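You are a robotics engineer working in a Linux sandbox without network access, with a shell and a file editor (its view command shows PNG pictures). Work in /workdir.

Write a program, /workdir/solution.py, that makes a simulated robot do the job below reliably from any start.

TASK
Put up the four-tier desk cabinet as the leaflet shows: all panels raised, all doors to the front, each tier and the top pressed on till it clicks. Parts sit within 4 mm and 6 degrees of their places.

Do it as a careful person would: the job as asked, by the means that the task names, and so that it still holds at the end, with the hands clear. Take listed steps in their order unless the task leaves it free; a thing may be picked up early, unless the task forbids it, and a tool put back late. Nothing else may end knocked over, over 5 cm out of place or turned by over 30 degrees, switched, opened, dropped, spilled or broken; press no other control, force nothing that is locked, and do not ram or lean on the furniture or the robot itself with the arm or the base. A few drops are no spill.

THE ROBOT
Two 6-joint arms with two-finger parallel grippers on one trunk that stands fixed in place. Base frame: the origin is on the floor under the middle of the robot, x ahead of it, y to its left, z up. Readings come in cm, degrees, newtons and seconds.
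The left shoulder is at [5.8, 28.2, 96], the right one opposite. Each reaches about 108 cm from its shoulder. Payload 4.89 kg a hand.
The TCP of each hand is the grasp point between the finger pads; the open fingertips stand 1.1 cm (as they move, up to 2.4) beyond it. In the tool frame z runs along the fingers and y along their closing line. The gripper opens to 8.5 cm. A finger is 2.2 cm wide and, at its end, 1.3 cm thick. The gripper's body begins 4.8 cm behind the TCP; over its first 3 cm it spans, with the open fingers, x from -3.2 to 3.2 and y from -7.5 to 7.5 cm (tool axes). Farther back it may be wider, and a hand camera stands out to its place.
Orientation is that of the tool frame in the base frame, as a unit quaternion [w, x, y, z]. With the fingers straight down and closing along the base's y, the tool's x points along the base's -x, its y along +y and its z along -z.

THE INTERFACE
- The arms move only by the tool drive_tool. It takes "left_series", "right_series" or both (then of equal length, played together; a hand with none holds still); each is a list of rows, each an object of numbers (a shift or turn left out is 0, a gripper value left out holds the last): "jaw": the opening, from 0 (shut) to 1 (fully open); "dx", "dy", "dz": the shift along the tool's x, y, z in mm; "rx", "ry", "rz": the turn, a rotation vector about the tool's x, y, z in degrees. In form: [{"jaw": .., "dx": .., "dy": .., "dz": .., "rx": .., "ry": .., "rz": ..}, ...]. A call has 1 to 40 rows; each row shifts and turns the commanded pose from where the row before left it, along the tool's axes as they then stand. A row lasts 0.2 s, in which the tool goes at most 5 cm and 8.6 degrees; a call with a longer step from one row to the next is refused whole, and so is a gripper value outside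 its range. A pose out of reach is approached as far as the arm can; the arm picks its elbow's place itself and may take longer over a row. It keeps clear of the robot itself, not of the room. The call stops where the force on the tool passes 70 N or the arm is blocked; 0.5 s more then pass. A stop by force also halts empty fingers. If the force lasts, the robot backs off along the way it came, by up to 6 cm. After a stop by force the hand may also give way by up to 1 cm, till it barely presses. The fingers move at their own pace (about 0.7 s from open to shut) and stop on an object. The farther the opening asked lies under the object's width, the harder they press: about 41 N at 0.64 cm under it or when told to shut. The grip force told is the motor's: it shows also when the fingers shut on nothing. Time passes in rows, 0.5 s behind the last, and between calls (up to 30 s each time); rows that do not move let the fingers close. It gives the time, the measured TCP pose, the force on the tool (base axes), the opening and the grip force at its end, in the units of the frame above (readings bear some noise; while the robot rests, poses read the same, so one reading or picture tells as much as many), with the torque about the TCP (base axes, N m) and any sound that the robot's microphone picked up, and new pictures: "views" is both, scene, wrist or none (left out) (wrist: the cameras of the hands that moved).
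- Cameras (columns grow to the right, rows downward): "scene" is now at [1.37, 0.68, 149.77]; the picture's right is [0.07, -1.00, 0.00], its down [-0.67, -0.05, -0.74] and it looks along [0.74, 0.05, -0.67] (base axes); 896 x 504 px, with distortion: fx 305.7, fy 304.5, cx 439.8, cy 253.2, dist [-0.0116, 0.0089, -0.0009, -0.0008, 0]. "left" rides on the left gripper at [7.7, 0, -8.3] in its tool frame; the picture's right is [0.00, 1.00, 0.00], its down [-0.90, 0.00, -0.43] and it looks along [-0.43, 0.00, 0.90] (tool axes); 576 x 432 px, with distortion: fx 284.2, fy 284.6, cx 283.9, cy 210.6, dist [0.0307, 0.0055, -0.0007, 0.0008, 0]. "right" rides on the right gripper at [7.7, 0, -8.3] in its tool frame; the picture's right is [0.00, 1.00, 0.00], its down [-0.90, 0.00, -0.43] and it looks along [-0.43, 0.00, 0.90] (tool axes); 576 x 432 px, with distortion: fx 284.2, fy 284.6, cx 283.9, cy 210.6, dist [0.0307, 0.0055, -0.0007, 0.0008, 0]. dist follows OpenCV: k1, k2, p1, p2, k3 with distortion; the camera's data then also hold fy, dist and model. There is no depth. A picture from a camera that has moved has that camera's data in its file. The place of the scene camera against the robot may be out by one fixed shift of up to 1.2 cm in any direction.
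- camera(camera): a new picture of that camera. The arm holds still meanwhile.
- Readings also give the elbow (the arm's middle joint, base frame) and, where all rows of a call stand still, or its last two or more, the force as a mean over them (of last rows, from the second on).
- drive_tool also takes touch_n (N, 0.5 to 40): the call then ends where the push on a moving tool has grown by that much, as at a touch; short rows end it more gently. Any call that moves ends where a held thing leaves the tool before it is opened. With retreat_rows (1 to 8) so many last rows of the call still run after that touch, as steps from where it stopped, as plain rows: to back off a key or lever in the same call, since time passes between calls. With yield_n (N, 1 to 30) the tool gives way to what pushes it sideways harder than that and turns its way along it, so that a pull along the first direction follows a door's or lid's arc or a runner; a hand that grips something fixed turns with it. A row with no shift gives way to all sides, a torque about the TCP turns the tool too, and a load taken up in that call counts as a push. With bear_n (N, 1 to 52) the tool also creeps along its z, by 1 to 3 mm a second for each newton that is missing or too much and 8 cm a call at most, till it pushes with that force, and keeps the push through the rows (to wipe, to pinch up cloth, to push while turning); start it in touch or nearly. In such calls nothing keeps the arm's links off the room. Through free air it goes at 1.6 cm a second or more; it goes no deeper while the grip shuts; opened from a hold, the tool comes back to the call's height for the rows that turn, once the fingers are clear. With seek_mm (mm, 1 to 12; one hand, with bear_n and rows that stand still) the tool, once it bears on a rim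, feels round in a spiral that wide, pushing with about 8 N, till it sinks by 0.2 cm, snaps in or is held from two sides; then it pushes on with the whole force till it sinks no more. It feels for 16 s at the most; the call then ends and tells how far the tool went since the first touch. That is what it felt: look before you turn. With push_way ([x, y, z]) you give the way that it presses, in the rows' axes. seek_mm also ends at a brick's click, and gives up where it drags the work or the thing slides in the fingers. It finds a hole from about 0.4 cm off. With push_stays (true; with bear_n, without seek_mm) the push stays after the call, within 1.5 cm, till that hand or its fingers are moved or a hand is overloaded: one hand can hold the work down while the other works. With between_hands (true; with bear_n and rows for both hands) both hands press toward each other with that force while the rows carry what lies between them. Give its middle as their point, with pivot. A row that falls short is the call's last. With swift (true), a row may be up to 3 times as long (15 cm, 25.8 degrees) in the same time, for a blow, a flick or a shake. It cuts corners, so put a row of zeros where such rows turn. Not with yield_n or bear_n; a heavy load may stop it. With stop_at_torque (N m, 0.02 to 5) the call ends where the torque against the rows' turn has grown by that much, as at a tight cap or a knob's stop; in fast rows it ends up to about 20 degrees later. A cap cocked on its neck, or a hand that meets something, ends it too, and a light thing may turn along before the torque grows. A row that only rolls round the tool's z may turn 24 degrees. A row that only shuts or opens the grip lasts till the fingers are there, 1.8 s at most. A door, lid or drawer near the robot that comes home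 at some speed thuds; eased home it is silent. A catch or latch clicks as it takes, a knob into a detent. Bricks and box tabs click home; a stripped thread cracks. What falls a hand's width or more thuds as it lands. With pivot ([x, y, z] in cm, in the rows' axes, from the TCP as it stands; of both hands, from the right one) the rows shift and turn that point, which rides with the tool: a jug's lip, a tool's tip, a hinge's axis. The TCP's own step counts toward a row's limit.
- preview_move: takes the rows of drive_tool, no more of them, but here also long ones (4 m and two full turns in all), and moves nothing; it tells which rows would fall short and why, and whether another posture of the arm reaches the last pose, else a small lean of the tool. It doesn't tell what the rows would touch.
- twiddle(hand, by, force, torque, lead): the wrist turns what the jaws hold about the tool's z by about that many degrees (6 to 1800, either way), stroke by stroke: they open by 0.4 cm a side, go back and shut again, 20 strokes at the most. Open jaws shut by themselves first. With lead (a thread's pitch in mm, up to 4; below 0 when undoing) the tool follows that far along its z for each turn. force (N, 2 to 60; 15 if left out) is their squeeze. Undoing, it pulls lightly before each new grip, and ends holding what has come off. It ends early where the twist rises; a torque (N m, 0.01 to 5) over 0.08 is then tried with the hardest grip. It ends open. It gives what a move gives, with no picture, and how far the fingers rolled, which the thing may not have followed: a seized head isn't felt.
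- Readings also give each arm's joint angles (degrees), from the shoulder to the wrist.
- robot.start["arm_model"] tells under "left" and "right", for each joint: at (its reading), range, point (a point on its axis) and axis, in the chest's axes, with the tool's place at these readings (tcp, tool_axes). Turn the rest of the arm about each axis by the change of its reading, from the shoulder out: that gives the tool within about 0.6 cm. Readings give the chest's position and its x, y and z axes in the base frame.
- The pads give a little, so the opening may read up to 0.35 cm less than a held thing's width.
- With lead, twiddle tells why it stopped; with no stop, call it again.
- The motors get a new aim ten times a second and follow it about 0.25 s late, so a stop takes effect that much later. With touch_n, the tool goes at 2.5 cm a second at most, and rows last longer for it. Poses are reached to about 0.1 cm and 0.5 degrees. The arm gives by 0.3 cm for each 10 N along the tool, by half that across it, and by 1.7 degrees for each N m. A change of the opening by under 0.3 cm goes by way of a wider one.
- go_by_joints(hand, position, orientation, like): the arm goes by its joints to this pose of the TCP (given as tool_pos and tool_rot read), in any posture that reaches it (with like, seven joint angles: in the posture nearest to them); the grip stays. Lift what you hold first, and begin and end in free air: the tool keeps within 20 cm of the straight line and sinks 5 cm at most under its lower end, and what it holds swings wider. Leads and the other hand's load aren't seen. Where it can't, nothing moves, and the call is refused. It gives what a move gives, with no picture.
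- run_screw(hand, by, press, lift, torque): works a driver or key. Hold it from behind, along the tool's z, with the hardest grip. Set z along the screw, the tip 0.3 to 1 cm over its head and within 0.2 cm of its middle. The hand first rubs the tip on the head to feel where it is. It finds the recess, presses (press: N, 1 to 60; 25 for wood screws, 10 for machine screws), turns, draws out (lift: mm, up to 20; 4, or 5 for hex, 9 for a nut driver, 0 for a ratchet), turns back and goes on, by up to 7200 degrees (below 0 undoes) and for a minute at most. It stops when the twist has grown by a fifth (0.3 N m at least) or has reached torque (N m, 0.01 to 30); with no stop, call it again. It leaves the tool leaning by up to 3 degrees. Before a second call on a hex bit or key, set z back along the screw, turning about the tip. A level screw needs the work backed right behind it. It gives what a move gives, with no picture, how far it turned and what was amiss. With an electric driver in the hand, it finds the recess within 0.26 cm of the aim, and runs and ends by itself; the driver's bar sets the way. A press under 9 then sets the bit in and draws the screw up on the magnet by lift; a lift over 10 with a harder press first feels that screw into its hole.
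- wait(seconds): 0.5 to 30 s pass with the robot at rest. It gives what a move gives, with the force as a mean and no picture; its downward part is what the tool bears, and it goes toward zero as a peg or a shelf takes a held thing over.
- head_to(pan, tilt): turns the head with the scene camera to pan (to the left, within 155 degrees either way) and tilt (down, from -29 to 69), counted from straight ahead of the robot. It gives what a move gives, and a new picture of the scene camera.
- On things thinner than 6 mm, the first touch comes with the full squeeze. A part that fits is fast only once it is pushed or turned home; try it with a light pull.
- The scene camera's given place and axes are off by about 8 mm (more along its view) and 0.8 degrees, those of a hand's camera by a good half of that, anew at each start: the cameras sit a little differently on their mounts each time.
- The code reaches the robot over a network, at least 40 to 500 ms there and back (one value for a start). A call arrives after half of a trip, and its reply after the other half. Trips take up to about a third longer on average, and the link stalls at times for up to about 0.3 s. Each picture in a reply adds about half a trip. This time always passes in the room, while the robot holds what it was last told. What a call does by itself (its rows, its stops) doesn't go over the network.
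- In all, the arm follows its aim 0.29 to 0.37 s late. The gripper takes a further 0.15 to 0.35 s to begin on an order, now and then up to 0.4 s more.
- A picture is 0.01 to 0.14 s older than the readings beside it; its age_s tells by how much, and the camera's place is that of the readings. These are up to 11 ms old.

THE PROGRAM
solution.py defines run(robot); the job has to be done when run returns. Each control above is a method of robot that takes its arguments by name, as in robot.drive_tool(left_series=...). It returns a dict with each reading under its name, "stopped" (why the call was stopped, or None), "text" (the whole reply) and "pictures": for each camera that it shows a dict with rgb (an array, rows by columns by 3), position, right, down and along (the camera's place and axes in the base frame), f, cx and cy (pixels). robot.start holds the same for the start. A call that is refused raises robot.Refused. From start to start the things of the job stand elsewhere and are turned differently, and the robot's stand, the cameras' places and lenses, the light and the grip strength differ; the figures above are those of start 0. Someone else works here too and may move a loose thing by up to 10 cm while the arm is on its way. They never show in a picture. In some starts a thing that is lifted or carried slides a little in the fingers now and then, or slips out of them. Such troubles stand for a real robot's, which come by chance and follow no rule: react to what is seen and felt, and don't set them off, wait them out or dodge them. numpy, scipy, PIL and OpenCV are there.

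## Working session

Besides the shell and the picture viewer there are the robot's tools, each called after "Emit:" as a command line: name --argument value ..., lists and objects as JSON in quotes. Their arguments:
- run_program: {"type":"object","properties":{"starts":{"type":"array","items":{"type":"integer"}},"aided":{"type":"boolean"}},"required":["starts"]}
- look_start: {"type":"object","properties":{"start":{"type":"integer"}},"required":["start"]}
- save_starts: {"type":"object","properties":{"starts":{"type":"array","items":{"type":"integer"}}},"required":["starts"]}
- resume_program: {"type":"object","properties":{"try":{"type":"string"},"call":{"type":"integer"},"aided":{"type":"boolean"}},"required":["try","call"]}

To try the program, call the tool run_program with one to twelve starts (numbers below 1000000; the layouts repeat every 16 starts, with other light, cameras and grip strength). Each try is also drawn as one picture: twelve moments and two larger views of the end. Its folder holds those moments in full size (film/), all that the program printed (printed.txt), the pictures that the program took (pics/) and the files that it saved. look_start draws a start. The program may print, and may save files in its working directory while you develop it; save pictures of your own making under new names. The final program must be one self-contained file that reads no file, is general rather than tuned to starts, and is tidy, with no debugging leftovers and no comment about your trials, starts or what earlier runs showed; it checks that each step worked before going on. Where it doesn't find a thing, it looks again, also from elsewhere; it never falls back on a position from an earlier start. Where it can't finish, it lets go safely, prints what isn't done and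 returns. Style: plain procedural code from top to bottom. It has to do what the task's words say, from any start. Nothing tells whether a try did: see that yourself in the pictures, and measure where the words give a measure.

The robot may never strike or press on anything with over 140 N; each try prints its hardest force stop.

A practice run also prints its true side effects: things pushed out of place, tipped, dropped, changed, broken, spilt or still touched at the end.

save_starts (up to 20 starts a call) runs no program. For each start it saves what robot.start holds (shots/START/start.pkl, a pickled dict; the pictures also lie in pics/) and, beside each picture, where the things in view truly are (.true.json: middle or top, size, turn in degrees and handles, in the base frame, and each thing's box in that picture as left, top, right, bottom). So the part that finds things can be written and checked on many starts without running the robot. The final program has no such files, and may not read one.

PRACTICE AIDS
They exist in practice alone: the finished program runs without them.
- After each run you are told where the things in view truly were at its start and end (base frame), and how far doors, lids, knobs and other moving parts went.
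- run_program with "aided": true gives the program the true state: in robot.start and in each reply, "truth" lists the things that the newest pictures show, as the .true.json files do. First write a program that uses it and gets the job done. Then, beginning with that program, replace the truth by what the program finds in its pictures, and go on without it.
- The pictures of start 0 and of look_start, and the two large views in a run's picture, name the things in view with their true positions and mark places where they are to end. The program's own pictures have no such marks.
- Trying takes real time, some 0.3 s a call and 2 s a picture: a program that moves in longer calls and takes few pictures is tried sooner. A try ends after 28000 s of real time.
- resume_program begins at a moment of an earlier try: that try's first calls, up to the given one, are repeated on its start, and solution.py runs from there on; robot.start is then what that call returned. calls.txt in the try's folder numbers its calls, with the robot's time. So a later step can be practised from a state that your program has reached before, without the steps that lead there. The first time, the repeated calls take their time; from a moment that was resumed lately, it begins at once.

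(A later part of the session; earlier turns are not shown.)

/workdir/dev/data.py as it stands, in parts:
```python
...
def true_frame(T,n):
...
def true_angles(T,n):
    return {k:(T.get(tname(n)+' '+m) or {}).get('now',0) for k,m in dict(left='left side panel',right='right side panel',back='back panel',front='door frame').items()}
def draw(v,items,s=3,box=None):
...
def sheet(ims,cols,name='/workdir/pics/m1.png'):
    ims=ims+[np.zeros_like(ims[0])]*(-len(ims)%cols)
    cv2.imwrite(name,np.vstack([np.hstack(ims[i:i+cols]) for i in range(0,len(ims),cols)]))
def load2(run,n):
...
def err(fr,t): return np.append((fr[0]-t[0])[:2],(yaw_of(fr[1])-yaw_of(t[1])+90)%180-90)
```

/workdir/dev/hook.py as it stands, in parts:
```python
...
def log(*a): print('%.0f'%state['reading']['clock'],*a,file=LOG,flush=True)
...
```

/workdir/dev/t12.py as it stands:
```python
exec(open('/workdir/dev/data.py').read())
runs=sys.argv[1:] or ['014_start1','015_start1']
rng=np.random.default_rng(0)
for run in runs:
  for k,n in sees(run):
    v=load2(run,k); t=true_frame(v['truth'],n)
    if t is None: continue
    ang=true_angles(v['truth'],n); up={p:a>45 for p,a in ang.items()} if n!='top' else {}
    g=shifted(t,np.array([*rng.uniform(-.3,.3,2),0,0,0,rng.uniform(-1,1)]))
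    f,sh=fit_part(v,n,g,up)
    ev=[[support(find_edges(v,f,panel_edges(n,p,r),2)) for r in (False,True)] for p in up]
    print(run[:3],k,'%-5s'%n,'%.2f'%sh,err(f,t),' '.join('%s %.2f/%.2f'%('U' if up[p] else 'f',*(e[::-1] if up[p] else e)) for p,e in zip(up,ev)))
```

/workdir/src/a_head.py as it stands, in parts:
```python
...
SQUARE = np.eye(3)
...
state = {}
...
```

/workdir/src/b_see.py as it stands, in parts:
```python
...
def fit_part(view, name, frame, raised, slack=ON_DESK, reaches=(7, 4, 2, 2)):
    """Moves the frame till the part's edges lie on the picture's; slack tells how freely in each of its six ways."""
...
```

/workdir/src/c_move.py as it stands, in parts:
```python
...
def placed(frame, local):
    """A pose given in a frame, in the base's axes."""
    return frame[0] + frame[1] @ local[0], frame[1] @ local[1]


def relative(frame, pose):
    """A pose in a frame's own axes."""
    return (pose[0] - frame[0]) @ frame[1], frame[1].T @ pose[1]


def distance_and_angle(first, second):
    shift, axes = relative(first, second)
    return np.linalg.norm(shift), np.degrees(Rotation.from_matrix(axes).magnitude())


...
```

View /workdir/pics/m1.png

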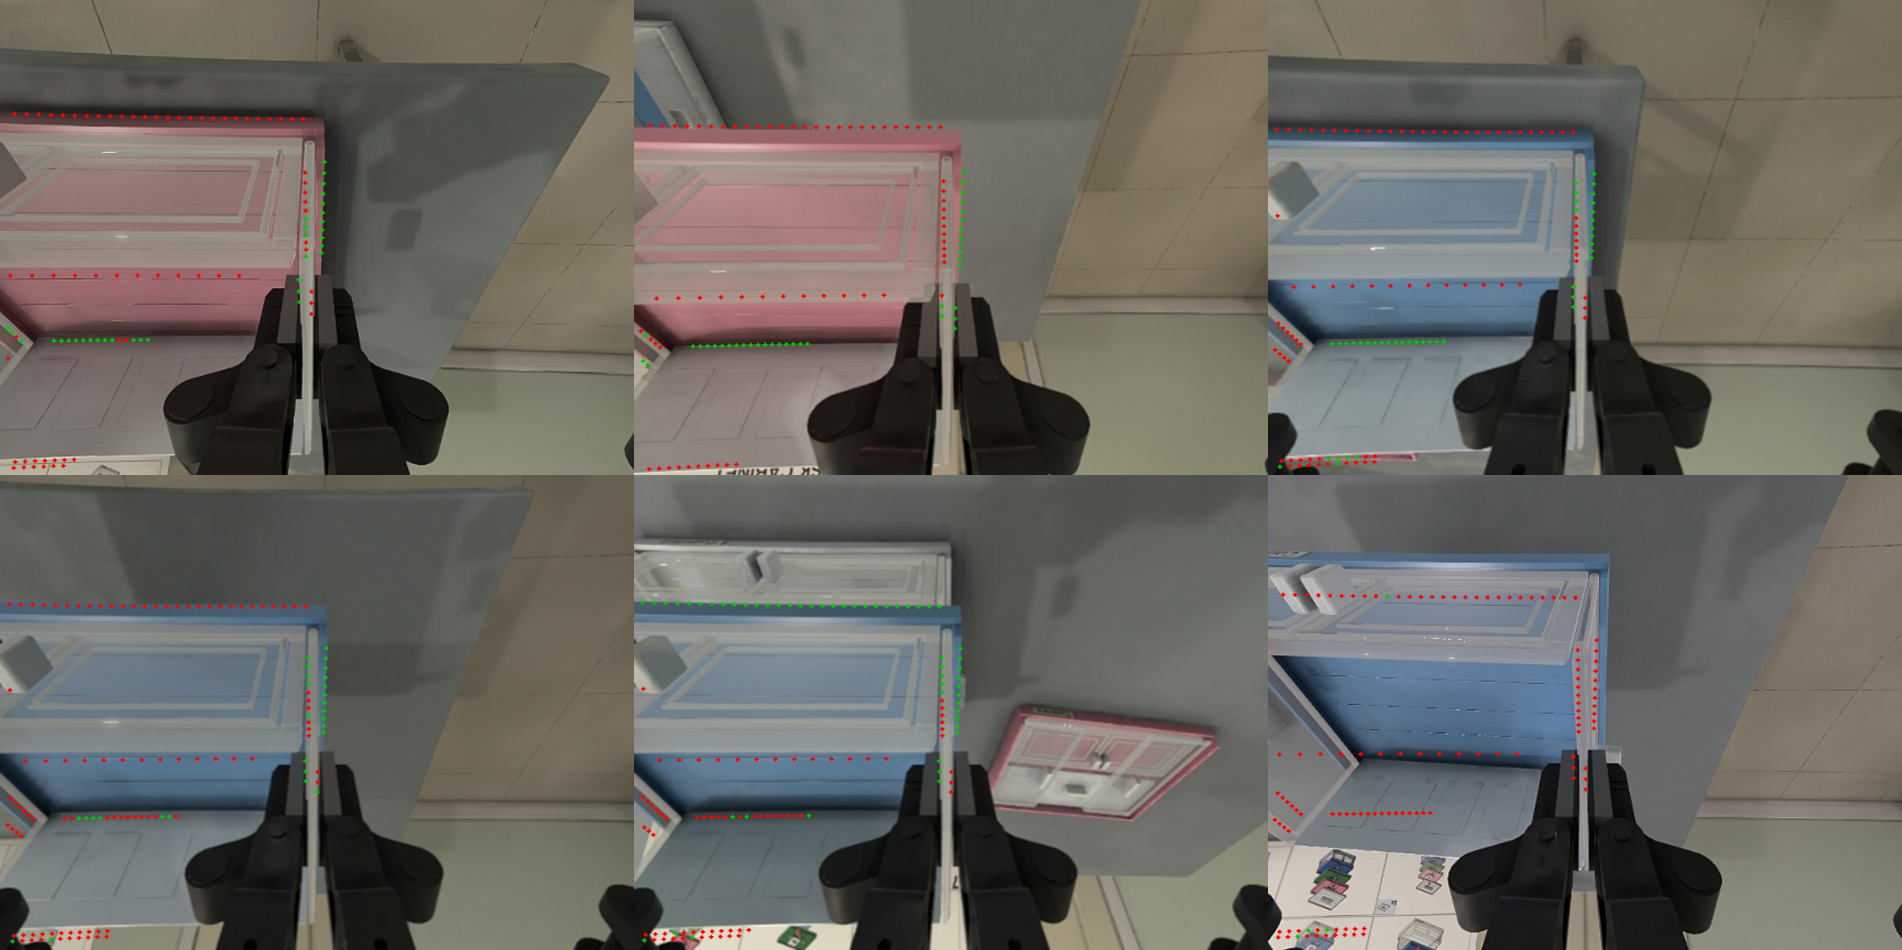

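```bash
cd /workdir; cat > dev/t16.py <<'E'
exec(open('/workdir/dev/data.py').read()); exec(open('/workdir/src/c_move.py').read()); exec(open('/workdir/src/d_job.py').read())
import re
ID=(np.zeros(3),SQUARE)
for run in sorted(glob.glob('/workdir/runs/%s_start*'%sys.argv[1])):
    run=run.split('/')[-1]; out=[]
    for l in open('/workdir/runs/%s/log.txt'%run):
        if re.match(r'\d+ put_on',l): ref=None; out.append('\n  '+l.split()[3])
        m=re.match(r'\d+ HELD #(\d+) (\w+)',l)
        if not m: continue
        k,n=int(m[1]),m[2]; v=load2(run,k); h=v['hand']
        if ref is None: nominal=relative(v['tool'],state['frames'][n])
        start=placed(v['tool'],ref or nominal)
        closing=np.abs(v['tool'][1][:,1]@start[1])
        slack=np.append(0.25-0.1*closing,0.5+0.5*closing) if n!='top' else np.array([.1,.1,.3,1,.5,.5])
        f,sh=fit_part(v,n,start,state['raised'][n],slack,(12,6,3,2))
        now=relative(v['tool'],f); d,a=distance_and_angle(ref or nominal,now)
        out.append('| %.2f %.2f %.1f'%(sh,d,a))
        if ref is None: ref=now
    print(run,*out)
E
python dev/t16.py 016
```

```text
016_start0 
  blue | 0.76 0.21 0.5 | 0.74 0.13 0.7 | 0.70 0.14 0.5 
  green | 0.88 0.27 0.3 | 0.87 0.10 0.4 | 0.89 0.09 0.3 
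  pink | 0.80 0.05 0.1 | 0.73 0.04 0.2 | 0.70 0.05 0.2 
  top | 0.71 0.06 0.2 | 0.70 0.04 0.1 | 0.67 0.04 0.0
016_start12 
  blue | 0.77 0.06 0.2 | 0.77 0.08 0.4 | 0.82 0.11 0.3 
  green | 0.65 0.09 0.6 | 0.63 0.07 0.2 | 0.70 0.08 0.4 
  pink | 0.80 0.11 0.4 | 0.76 0.14 0.5 | 0.78 0.18 0.5 
  pink | 0.78 0.14 0.2 | 0.81 0.09 0.4 | 0.74 0.19 0.5 
  top | 0.68 0.19 0.1 | 0.71 0.12 0.1 | 0.66 0.15 0.1
016_start2 
  blue | 0.68 0.05 0.1 | 0.75 0.02 0.1 | 0.77 0.04 0.2 
  green | 0.72 0.12 0.2 | 0.70 0.02 0.2 | 0.67 0.04 0.2 
  pink | 0.69 0.15 0.2 | 0.66 0.11 0.4 | 0.67 0.10 0.4 
  pink | 0.72 0.18 0.2 | 0.69 0.04 0.4 | 0.68 0.07 0.3 
  top | 0.83 0.18 0.2 | 0.83 0.04 0.2 | 0.79 0.05 0.2
016_start4 
  blue | 0.68 0.13 0.2 | 0.63 0.12 0.1 | 0.70 0.11 0.2 
  green | 0.77 0.10 0.2 | 0.81 0.01 0.2 | 0.70 0.04 0.2 
  pink | 0.70 0.08 0.1 | 0.61 0.03 0.2 | 0.70 0.06 0.2 
  top | 0.90 0.09 0.1 | 0.91 0.07 0.1 | 0.92 0.03 0.2
016_start7 
  blue | 0.77 0.18 0.2 | 0.20 0.24 1.3 
  blue | 0.73 0.22 0.0 | 0.75 0.09 0.2 | 0.79 0.07 0.2 
  green | 0.77 0.25 0.7 | 0.75 0.07 0.1 | 0.75 0.06 0.2 
  pink | 0.79 0.11 0.4 | 0.70 0.17 0.5 | 0.77 0.21 0.7 
  top | 0.64 0.09 0.1 
  top | 0.67 0.25 0.2 
  top | 0.65 0.18 0.2 
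  top | 0.69 0.20 0.2 | 0.69 0.08 0.2 | 0.65 0.07 0.2
016_start9 
  blue | 0.68 0.13 0.2 | 0.69 0.06 0.4 | 0.66 0.12 0.4 
  blue | 0.66 0.05 0.2 | 0.68 0.10 0.5 | 0.63 0.19 0.7 
  green | 0.89 0.13 0.3 | 0.83 0.06 0.2 | 0.83 0.02 0.2 
  pink | 0.76 0.12 0.1 | 0.70 0.11 0.4 | 0.62 0.09 0.3 
  top | 0.94 0.10 0.1 | 0.98 0.02 0.2 | 0.81 0.38 1.4
```

```bash
cd /workdir; awk '$1>=718 && $1<=745' runs/016_start0/log.txt | cut -c1-190; python dev/t12.py 016_start0 016_start2 016_start4 016_start7 016_start9 016_start12 > /tmp/ev.txt; python - <<'E'
import re,numpy as np,collections
R=collections.defaultdict(list)
for l in open('/tmp/ev.txt'):
    for p,(s,a,b) in zip(('left','right','back','front'),re.findall(r'([Uf]) ([\d.]+)/([\d.]+)',l)):
        R[p,s].append((float(a),float(b)))
for k,v in sorted(R.items()):
    v=np.array(v); print(k,len(v),'true-hyp',np.percentile(v[:,0],[0,3,10,50]).round(2),'other',np.percentile(v[:,1],[50,90,97,100]).round(2))
E
cat > dev/t17.py <<'E'
exec(open('/workdir/dev/data.py').read())
ims=[]
for a in sys.argv[1:]:
    run,k,n=a.split(':'); v=load2(run,int(k)); t=true_frame(v['truth'],n) or state['frames'][n]
    up={p:a>45 for p,a in true_angles(v['truth'],n).items()} if n!='top' else {}
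    f,sh=fit_part(v,n,t,up); print(a,sh,err(f,t))
    ims.append(draw(v,[(n,f,up)],2.2,(400,290)))
sheet(ims,2)
E
python dev/t17.py 016_start4:69:white 016_start4:276:pink
```

```text
722 SEE #347 top [ 91.32 -23.53  74.     0.07] 0.99  err [-0.08 -0.03  0.    0.07] [-1, -1, -1, -1, -1, -1]
722 take right [ 91.32 -23.53  77.55  90.07] 1.3499999999999999 3.6 4
722    #348 r 13  [ 91.14 -23.63  81.5 ] F [0.4, -0.1, 0.6] op 3.55
725    #349 r 8 {'touch_n': 6} [ 91.21 -23.42  77.69] F [0.8, 0.1, -0.4] op 3.55
728    #350 r 1  [ 91.21 -23.42  77.69] F [-0.2, 0.8, -0.1] op 0.0
729    #351 r 1  [ 91.21 -23.42  77.69] F [0.7, -0.6, 0.2] op 3.6
731    #352 r 1  [ 91.33 -23.52  81.65] F [-0.2, -0.5, -0.1] op 3.6
732  -> take False
732    #353 r 24  [ 70.78   1.06 113.52] F [-1.1, 0.2, -0.3] op 8.54
738 SEE #354 pink [73.19  1.03 96.8  -0.14] 0.77 UUUU err [-0.04 -0.07 -0.    0.17] [90, 90, 90, 90, 0, 0]
738    #355 r 17  [ 89.16 -23.49  90.89] F [0.4, -0.8, -0.1] op 8.54
743 SEE #356 top [ 83.34 -20.9   74.     1.67] 0.97  err [-0.06  0.    0.   -0.33] [-1, -1, -1, -1, -1, -1]
743    #357 r 3  [ 80.64 -20.88  90.78] F [-0.2, -0.8, -0.5] op 8.54
744 SEE #358 top [ 83.3  -20.91  74.     1.64] 1.00  err [-0.1  -0.01  0.   -0.36] [-1, -1, -1, -1, -1, -1]
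744 take right [ 83.3  -20.91  77.55 -88.36] 1.3499999999999999 3.6 4
744    #359 r 13  [ 83.41 -20.95  81.5 ] F [0.3, 0.0, 0.4] op 3.65
('back', 'U') 118 true-hyp [0.53 0.62 0.76 0.98] other [0.   0.09 0.15 0.36]
('back', 'f') 103 true-hyp [0.13 0.55 0.7  0.98] other [0.02 0.17 0.22 0.29]
('front', 'U') 94 true-hyp [0.49 0.5  0.59 0.78] other [0.   0.14 0.2  0.26]
('front', 'f') 127 true-hyp [0.08 0.17 0.37 0.7 ] other [0.   0.12 0.18 0.28]
('left', 'U') 152 true-hyp [0.41 0.51 0.58 0.65] other [0.   0.01 0.02 0.09]
('left', 'f') 69 true-hyp [0.56 0.69 0.85 1.  ] other [0.04 0.19 0.28 0.35]
('right', 'U') 158 true-hyp [0.35 0.45 0.52 0.76] other [0.   0.01 0.03 0.09]
('right', 'f') 63 true-hyp [0.66 0.74 0.84 0.96] other [0.01 0.12 0.18 0.42]
016_start4:69:white 0.7120107683296554 [-0.02 -0.01  0.1 ]
016_start4:276:pink 0.7358238240557305 [ 0.21  0.02 -0.16]
```

View /workdir/pics/m1.png

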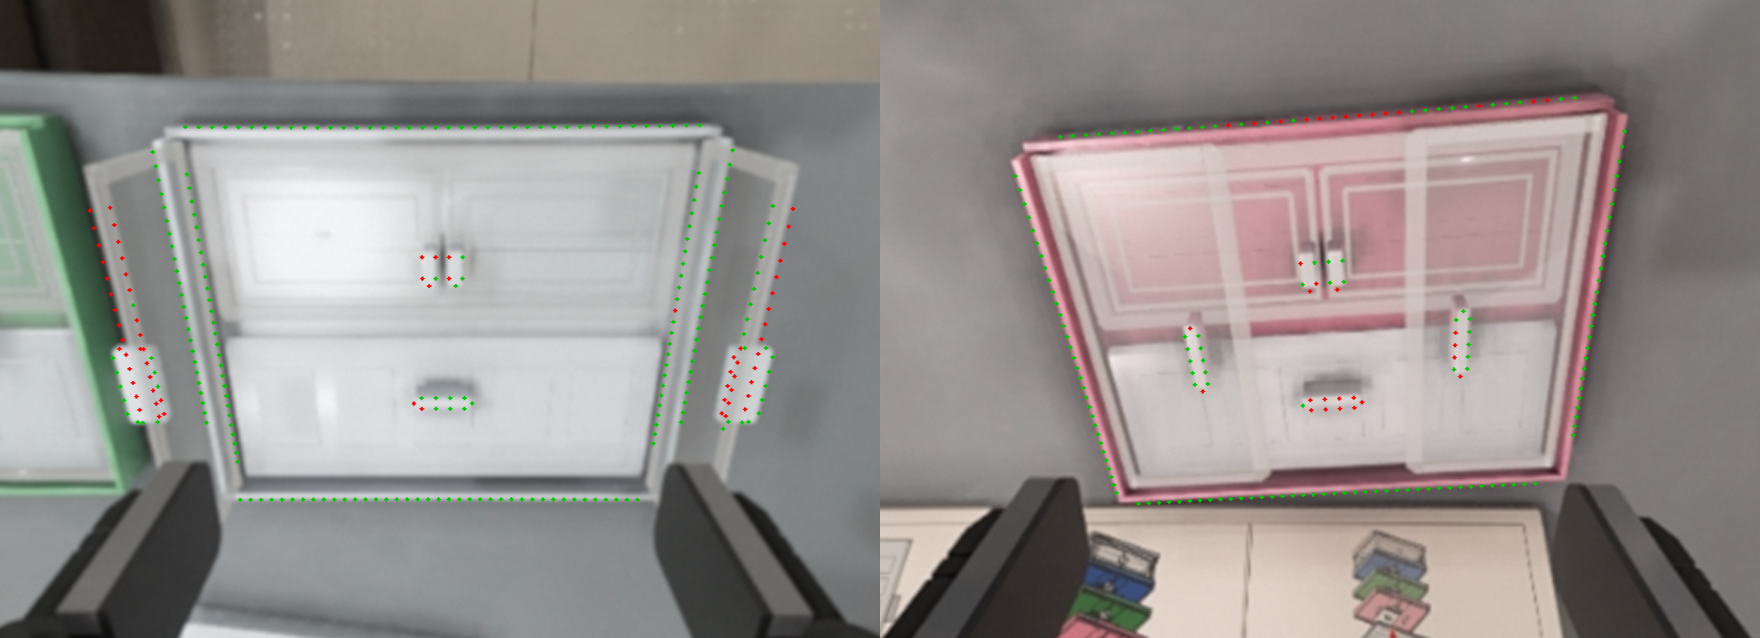

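```bash
cd /workdir; python - <<'E'
import re,glob,numpy as np
np.set_printoptions(precision=2,suppress=True)
for run in sorted(glob.glob('runs/016_start*')):
    L=open(run+'/log.txt').read().split('\n'); E=[]
    for i,l in enumerate(L):
        m=re.match(r'\d+ take \w+ \[(.*?)\] (\S+) (\S+) (\S+)',l)
        if m:
            g=np.array(m[1].split(),float)[:3]; h=float(m[4]); j=i+1
            while 'touch_n' not in L[j]: j+=1
            p=[np.array(re.search(r'\[([-\d. ]+)\] F',L[k])[1].split(),float) for k in (j-1,j,j+1)]
            E.append([p[0]-g-[0,0,h],p[1]-g,p[2]-p[1]])
    E=np.array(E)
    print(run,'rms above',np.sqrt((E[:,0]**2).mean(0)),'at',np.sqrt((E[:,1]**2).mean(0)),'mean at',E[:,1].mean(0),'corr',np.array([np.corrcoef(E[:,0,k],E[:,1,k])[0,1] for k in range(3)]),'drift',np.sqrt((E[:,2]**2).mean(0)))
E
grep -h 'stopped in row' runs/016_start7/log.txt | head -2 | cut -c1-330; grep -h END runs/016_*/log.txt | cut -c1-120; grep -n -i 'commanded' runs/016_start7/printed.txt | head -3
```

```text
runs/016_start0 rms above [0.1  0.08 0.07] at [0.08 0.09 0.11] mean at [ 0.03  0.03 -0.01] corr [-0.28 -0.27 -0.23] drift [0.02 0.01 0.02]
runs/016_start12 rms above [0.11 0.13 0.09] at [0.1  0.1  0.12] mean at [ 0.   -0.01 -0.07] corr [-0.28 -0.2  -0.48] drift [0.02 0.02 0.02]
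runs/016_start2 rms above [0.1  0.12 0.1 ] at [0.11 0.09 0.08] mean at [ 0.03 -0.   -0.02] corr [-0.35 -0.36 -0.18] drift [0.02 0.02 0.02]
runs/016_start4 rms above [0.05 0.11 0.1 ] at [0.08 0.12 0.11] mean at [ 0.01 -0.03 -0.04] corr [-0.44 -0.35 -0.45] drift [0.02 0.01 0.03]
runs/016_start7 rms above [0.15 0.15 0.16] at [0.16 0.15 0.14] mean at [ 0.06  0.04 -0.06] corr [-0.41 -0.49 -0.5 ] drift [0.02 0.01 0.02]
runs/016_start9 rms above [0.13 0.16 0.14] at [0.14 0.11 0.11] mean at [-0.   -0.    0.02] corr [-0.38 -0.51 -0.15] drift [0.02 0.02 0.02]
16    #8 l 40 {'touch_n': 3} [66.24 39.67 76.38] F [-0.2, -0.6, 0.7] op 0.0 stopped in row 30 (left hand): the force on the tool changed by as much as was asked; the commanded pose now lies on the row's lin
422    #179 l 16 {'touch_n': 4} [69.46 29.07 84.06] F [0.1, 0.5, 0.0] op 0.39 stopped in row 6 (left hand): the force on the tool changed by as much as was asked; the commanded pose now lies on the row's line
771 END 4 74.0 61.76466463186348 (np.float64(-53.991591999760104), np.float64(54.36775095205255)) {'left': array([-0.09,
761 END 4 74.00999999999999 61.475266303451036 (np.float64(-64.32160981466693), np.float64(45.4264097464319)) {'left': a
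830 END 4 73.99 66.66882763354388 (np.float64(-49.826977282895506), np.float64(60.09018514201544)) {'left': array([-0.05
901 END 4 73.97999999999999 61.54990509512601 (np.float64(-59.234514725224386), np.float64(50.33637626192567)) {'left': 
977 END 4 73.97999999999999 61.226419955829144 (np.float64(-63.24766978761596), np.float64(45.516179338482075)) {'left':
895 END 4 74.00999999999999 61.658663123477695 (np.float64(-54.18430752830278), np.float64(54.81417824757047)) {'left': 
```

```bash
cd /workdir; python - <<'E'
import re,glob,numpy as np
np.set_printoptions(precision=2,suppress=True)
for run in sorted(glob.glob('runs/016_start*')):
    L=open(run+'/log.txt').read().split('\n')
    for i,l in enumerate(L):
        m=re.match(r'\d+ seat \w+ \[(.*?)\] \[(.*?)\]',l)
        if m:
            g=np.array(m[1].split(),float)[:3]; t=np.array(m[2].split(),float); a=np.radians(t[3]); R=np.array([[np.cos(a),-np.sin(a),0],[np.sin(a),np.cos(a),0],[0,0,1]]); goal=t[:3]+R@g
            j=i+1; o=[]
            while '-> seat' not in L[j]:
                o.append(np.array(re.search(r'\[([-\d. ]+)\] F',L[j])[1].split(),float)-goal); j+=1
            print(run[-7:],'%.0f'%t[2],len(o),o[0]-[0,0,1.1],o[1],L[j].split()[-1],'snap' if 'snap' in L[j-1] else '')
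E
```

```text
_start0 82 2 [-0.01 -0.1   0.06] [-0.04  0.    0.13] True 
_start0 89 2 [ 0.11 -0.06  0.11] [ 0.   -0.06  0.07] True snap
_start0 97 2 [0.11 0.04 0.06] [ 0.09  0.03 -0.05] True 
_start0 104 2 [0.11 0.06 0.01] [0.   0.04 0.08] True snap
start12 82 5 [-0.01 -0.    0.01] [-0.01 -0.03  0.3 ] True 
start12 89 2 [-0.04 -0.01 -0.04] [ 0.06  0.01 -0.14] True snap
start12 97 15 [0.1  0.11 0.08] [0.01 0.08 0.35] False 
start12 97 2 [ 0.08 -0.03  0.04] [-0.03 -0.08  0.06] True 
start12 104 2 [ 0.05 -0.05 -0.06] [-0.04 -0.09 -0.16] True snap
_start2 82 2 [-0.01  0.05  0.07] [-0.02  0.1   0.  ] True 
_start2 89 2 [ 0.09 -0.03  0.03] [ 0.01  0.   -0.02] True 
_start2 97 15 [-0.08  0.01  0.22] [-0.01 -0.03  0.8 ] False 
_start2 97 2 [-0.09 -0.06 -0.09] [ 0.12 -0.    0.1 ] True 
_start2 104 2 [ 0.11 -0.11 -0.03] [-0.01  0.03  0.1 ] True 
_start4 82 2 [0.19 0.04 0.1 ] [0.03 0.08 0.07] True 
_start4 89 2 [-0.04 -0.07 -0.05] [ 0.03 -0.03 -0.06] True 
_start4 97 2 [ 0.03  0.06 -0.06] [-0.01  0.09  0.1 ] True 
_start4 104 2 [ 0.03 -0.    0.01] [-0.07 -0.08  0.16] True 
_start7 82 2 [ 0.1   0.04 -0.07] [ 0.06  0.07 -0.03] True 
_start7 89 2 [ 0.13  0.   -0.02] [ 0.08 -0.08 -0.08] True 
_start7 97 2 [-0.17  0.19  0.03] [-0.02  0.06 -0.1 ] True 
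_start7 104 2 [ 0.16 -0.08  0.09] [0.16 0.29 0.11] True 
_start9 82 15 [-0.03 -0.1   0.17] [-0.03 -0.07  0.87] False 
_start9 82 2 [-0.05 -0.    0.02] [-0.07 -0.08 -0.06] True 
_start9 89 2 [-0.15 -0.01 -0.03] [-0.09 -0.16 -0.16] True 
_start9 97 2 [ 0.03 -0.09 -0.04] [0.03 0.11 0.01] True 
_start9 104 2 [0.03 0.08 0.15] [0.01 0.07 0.04] True snap
```

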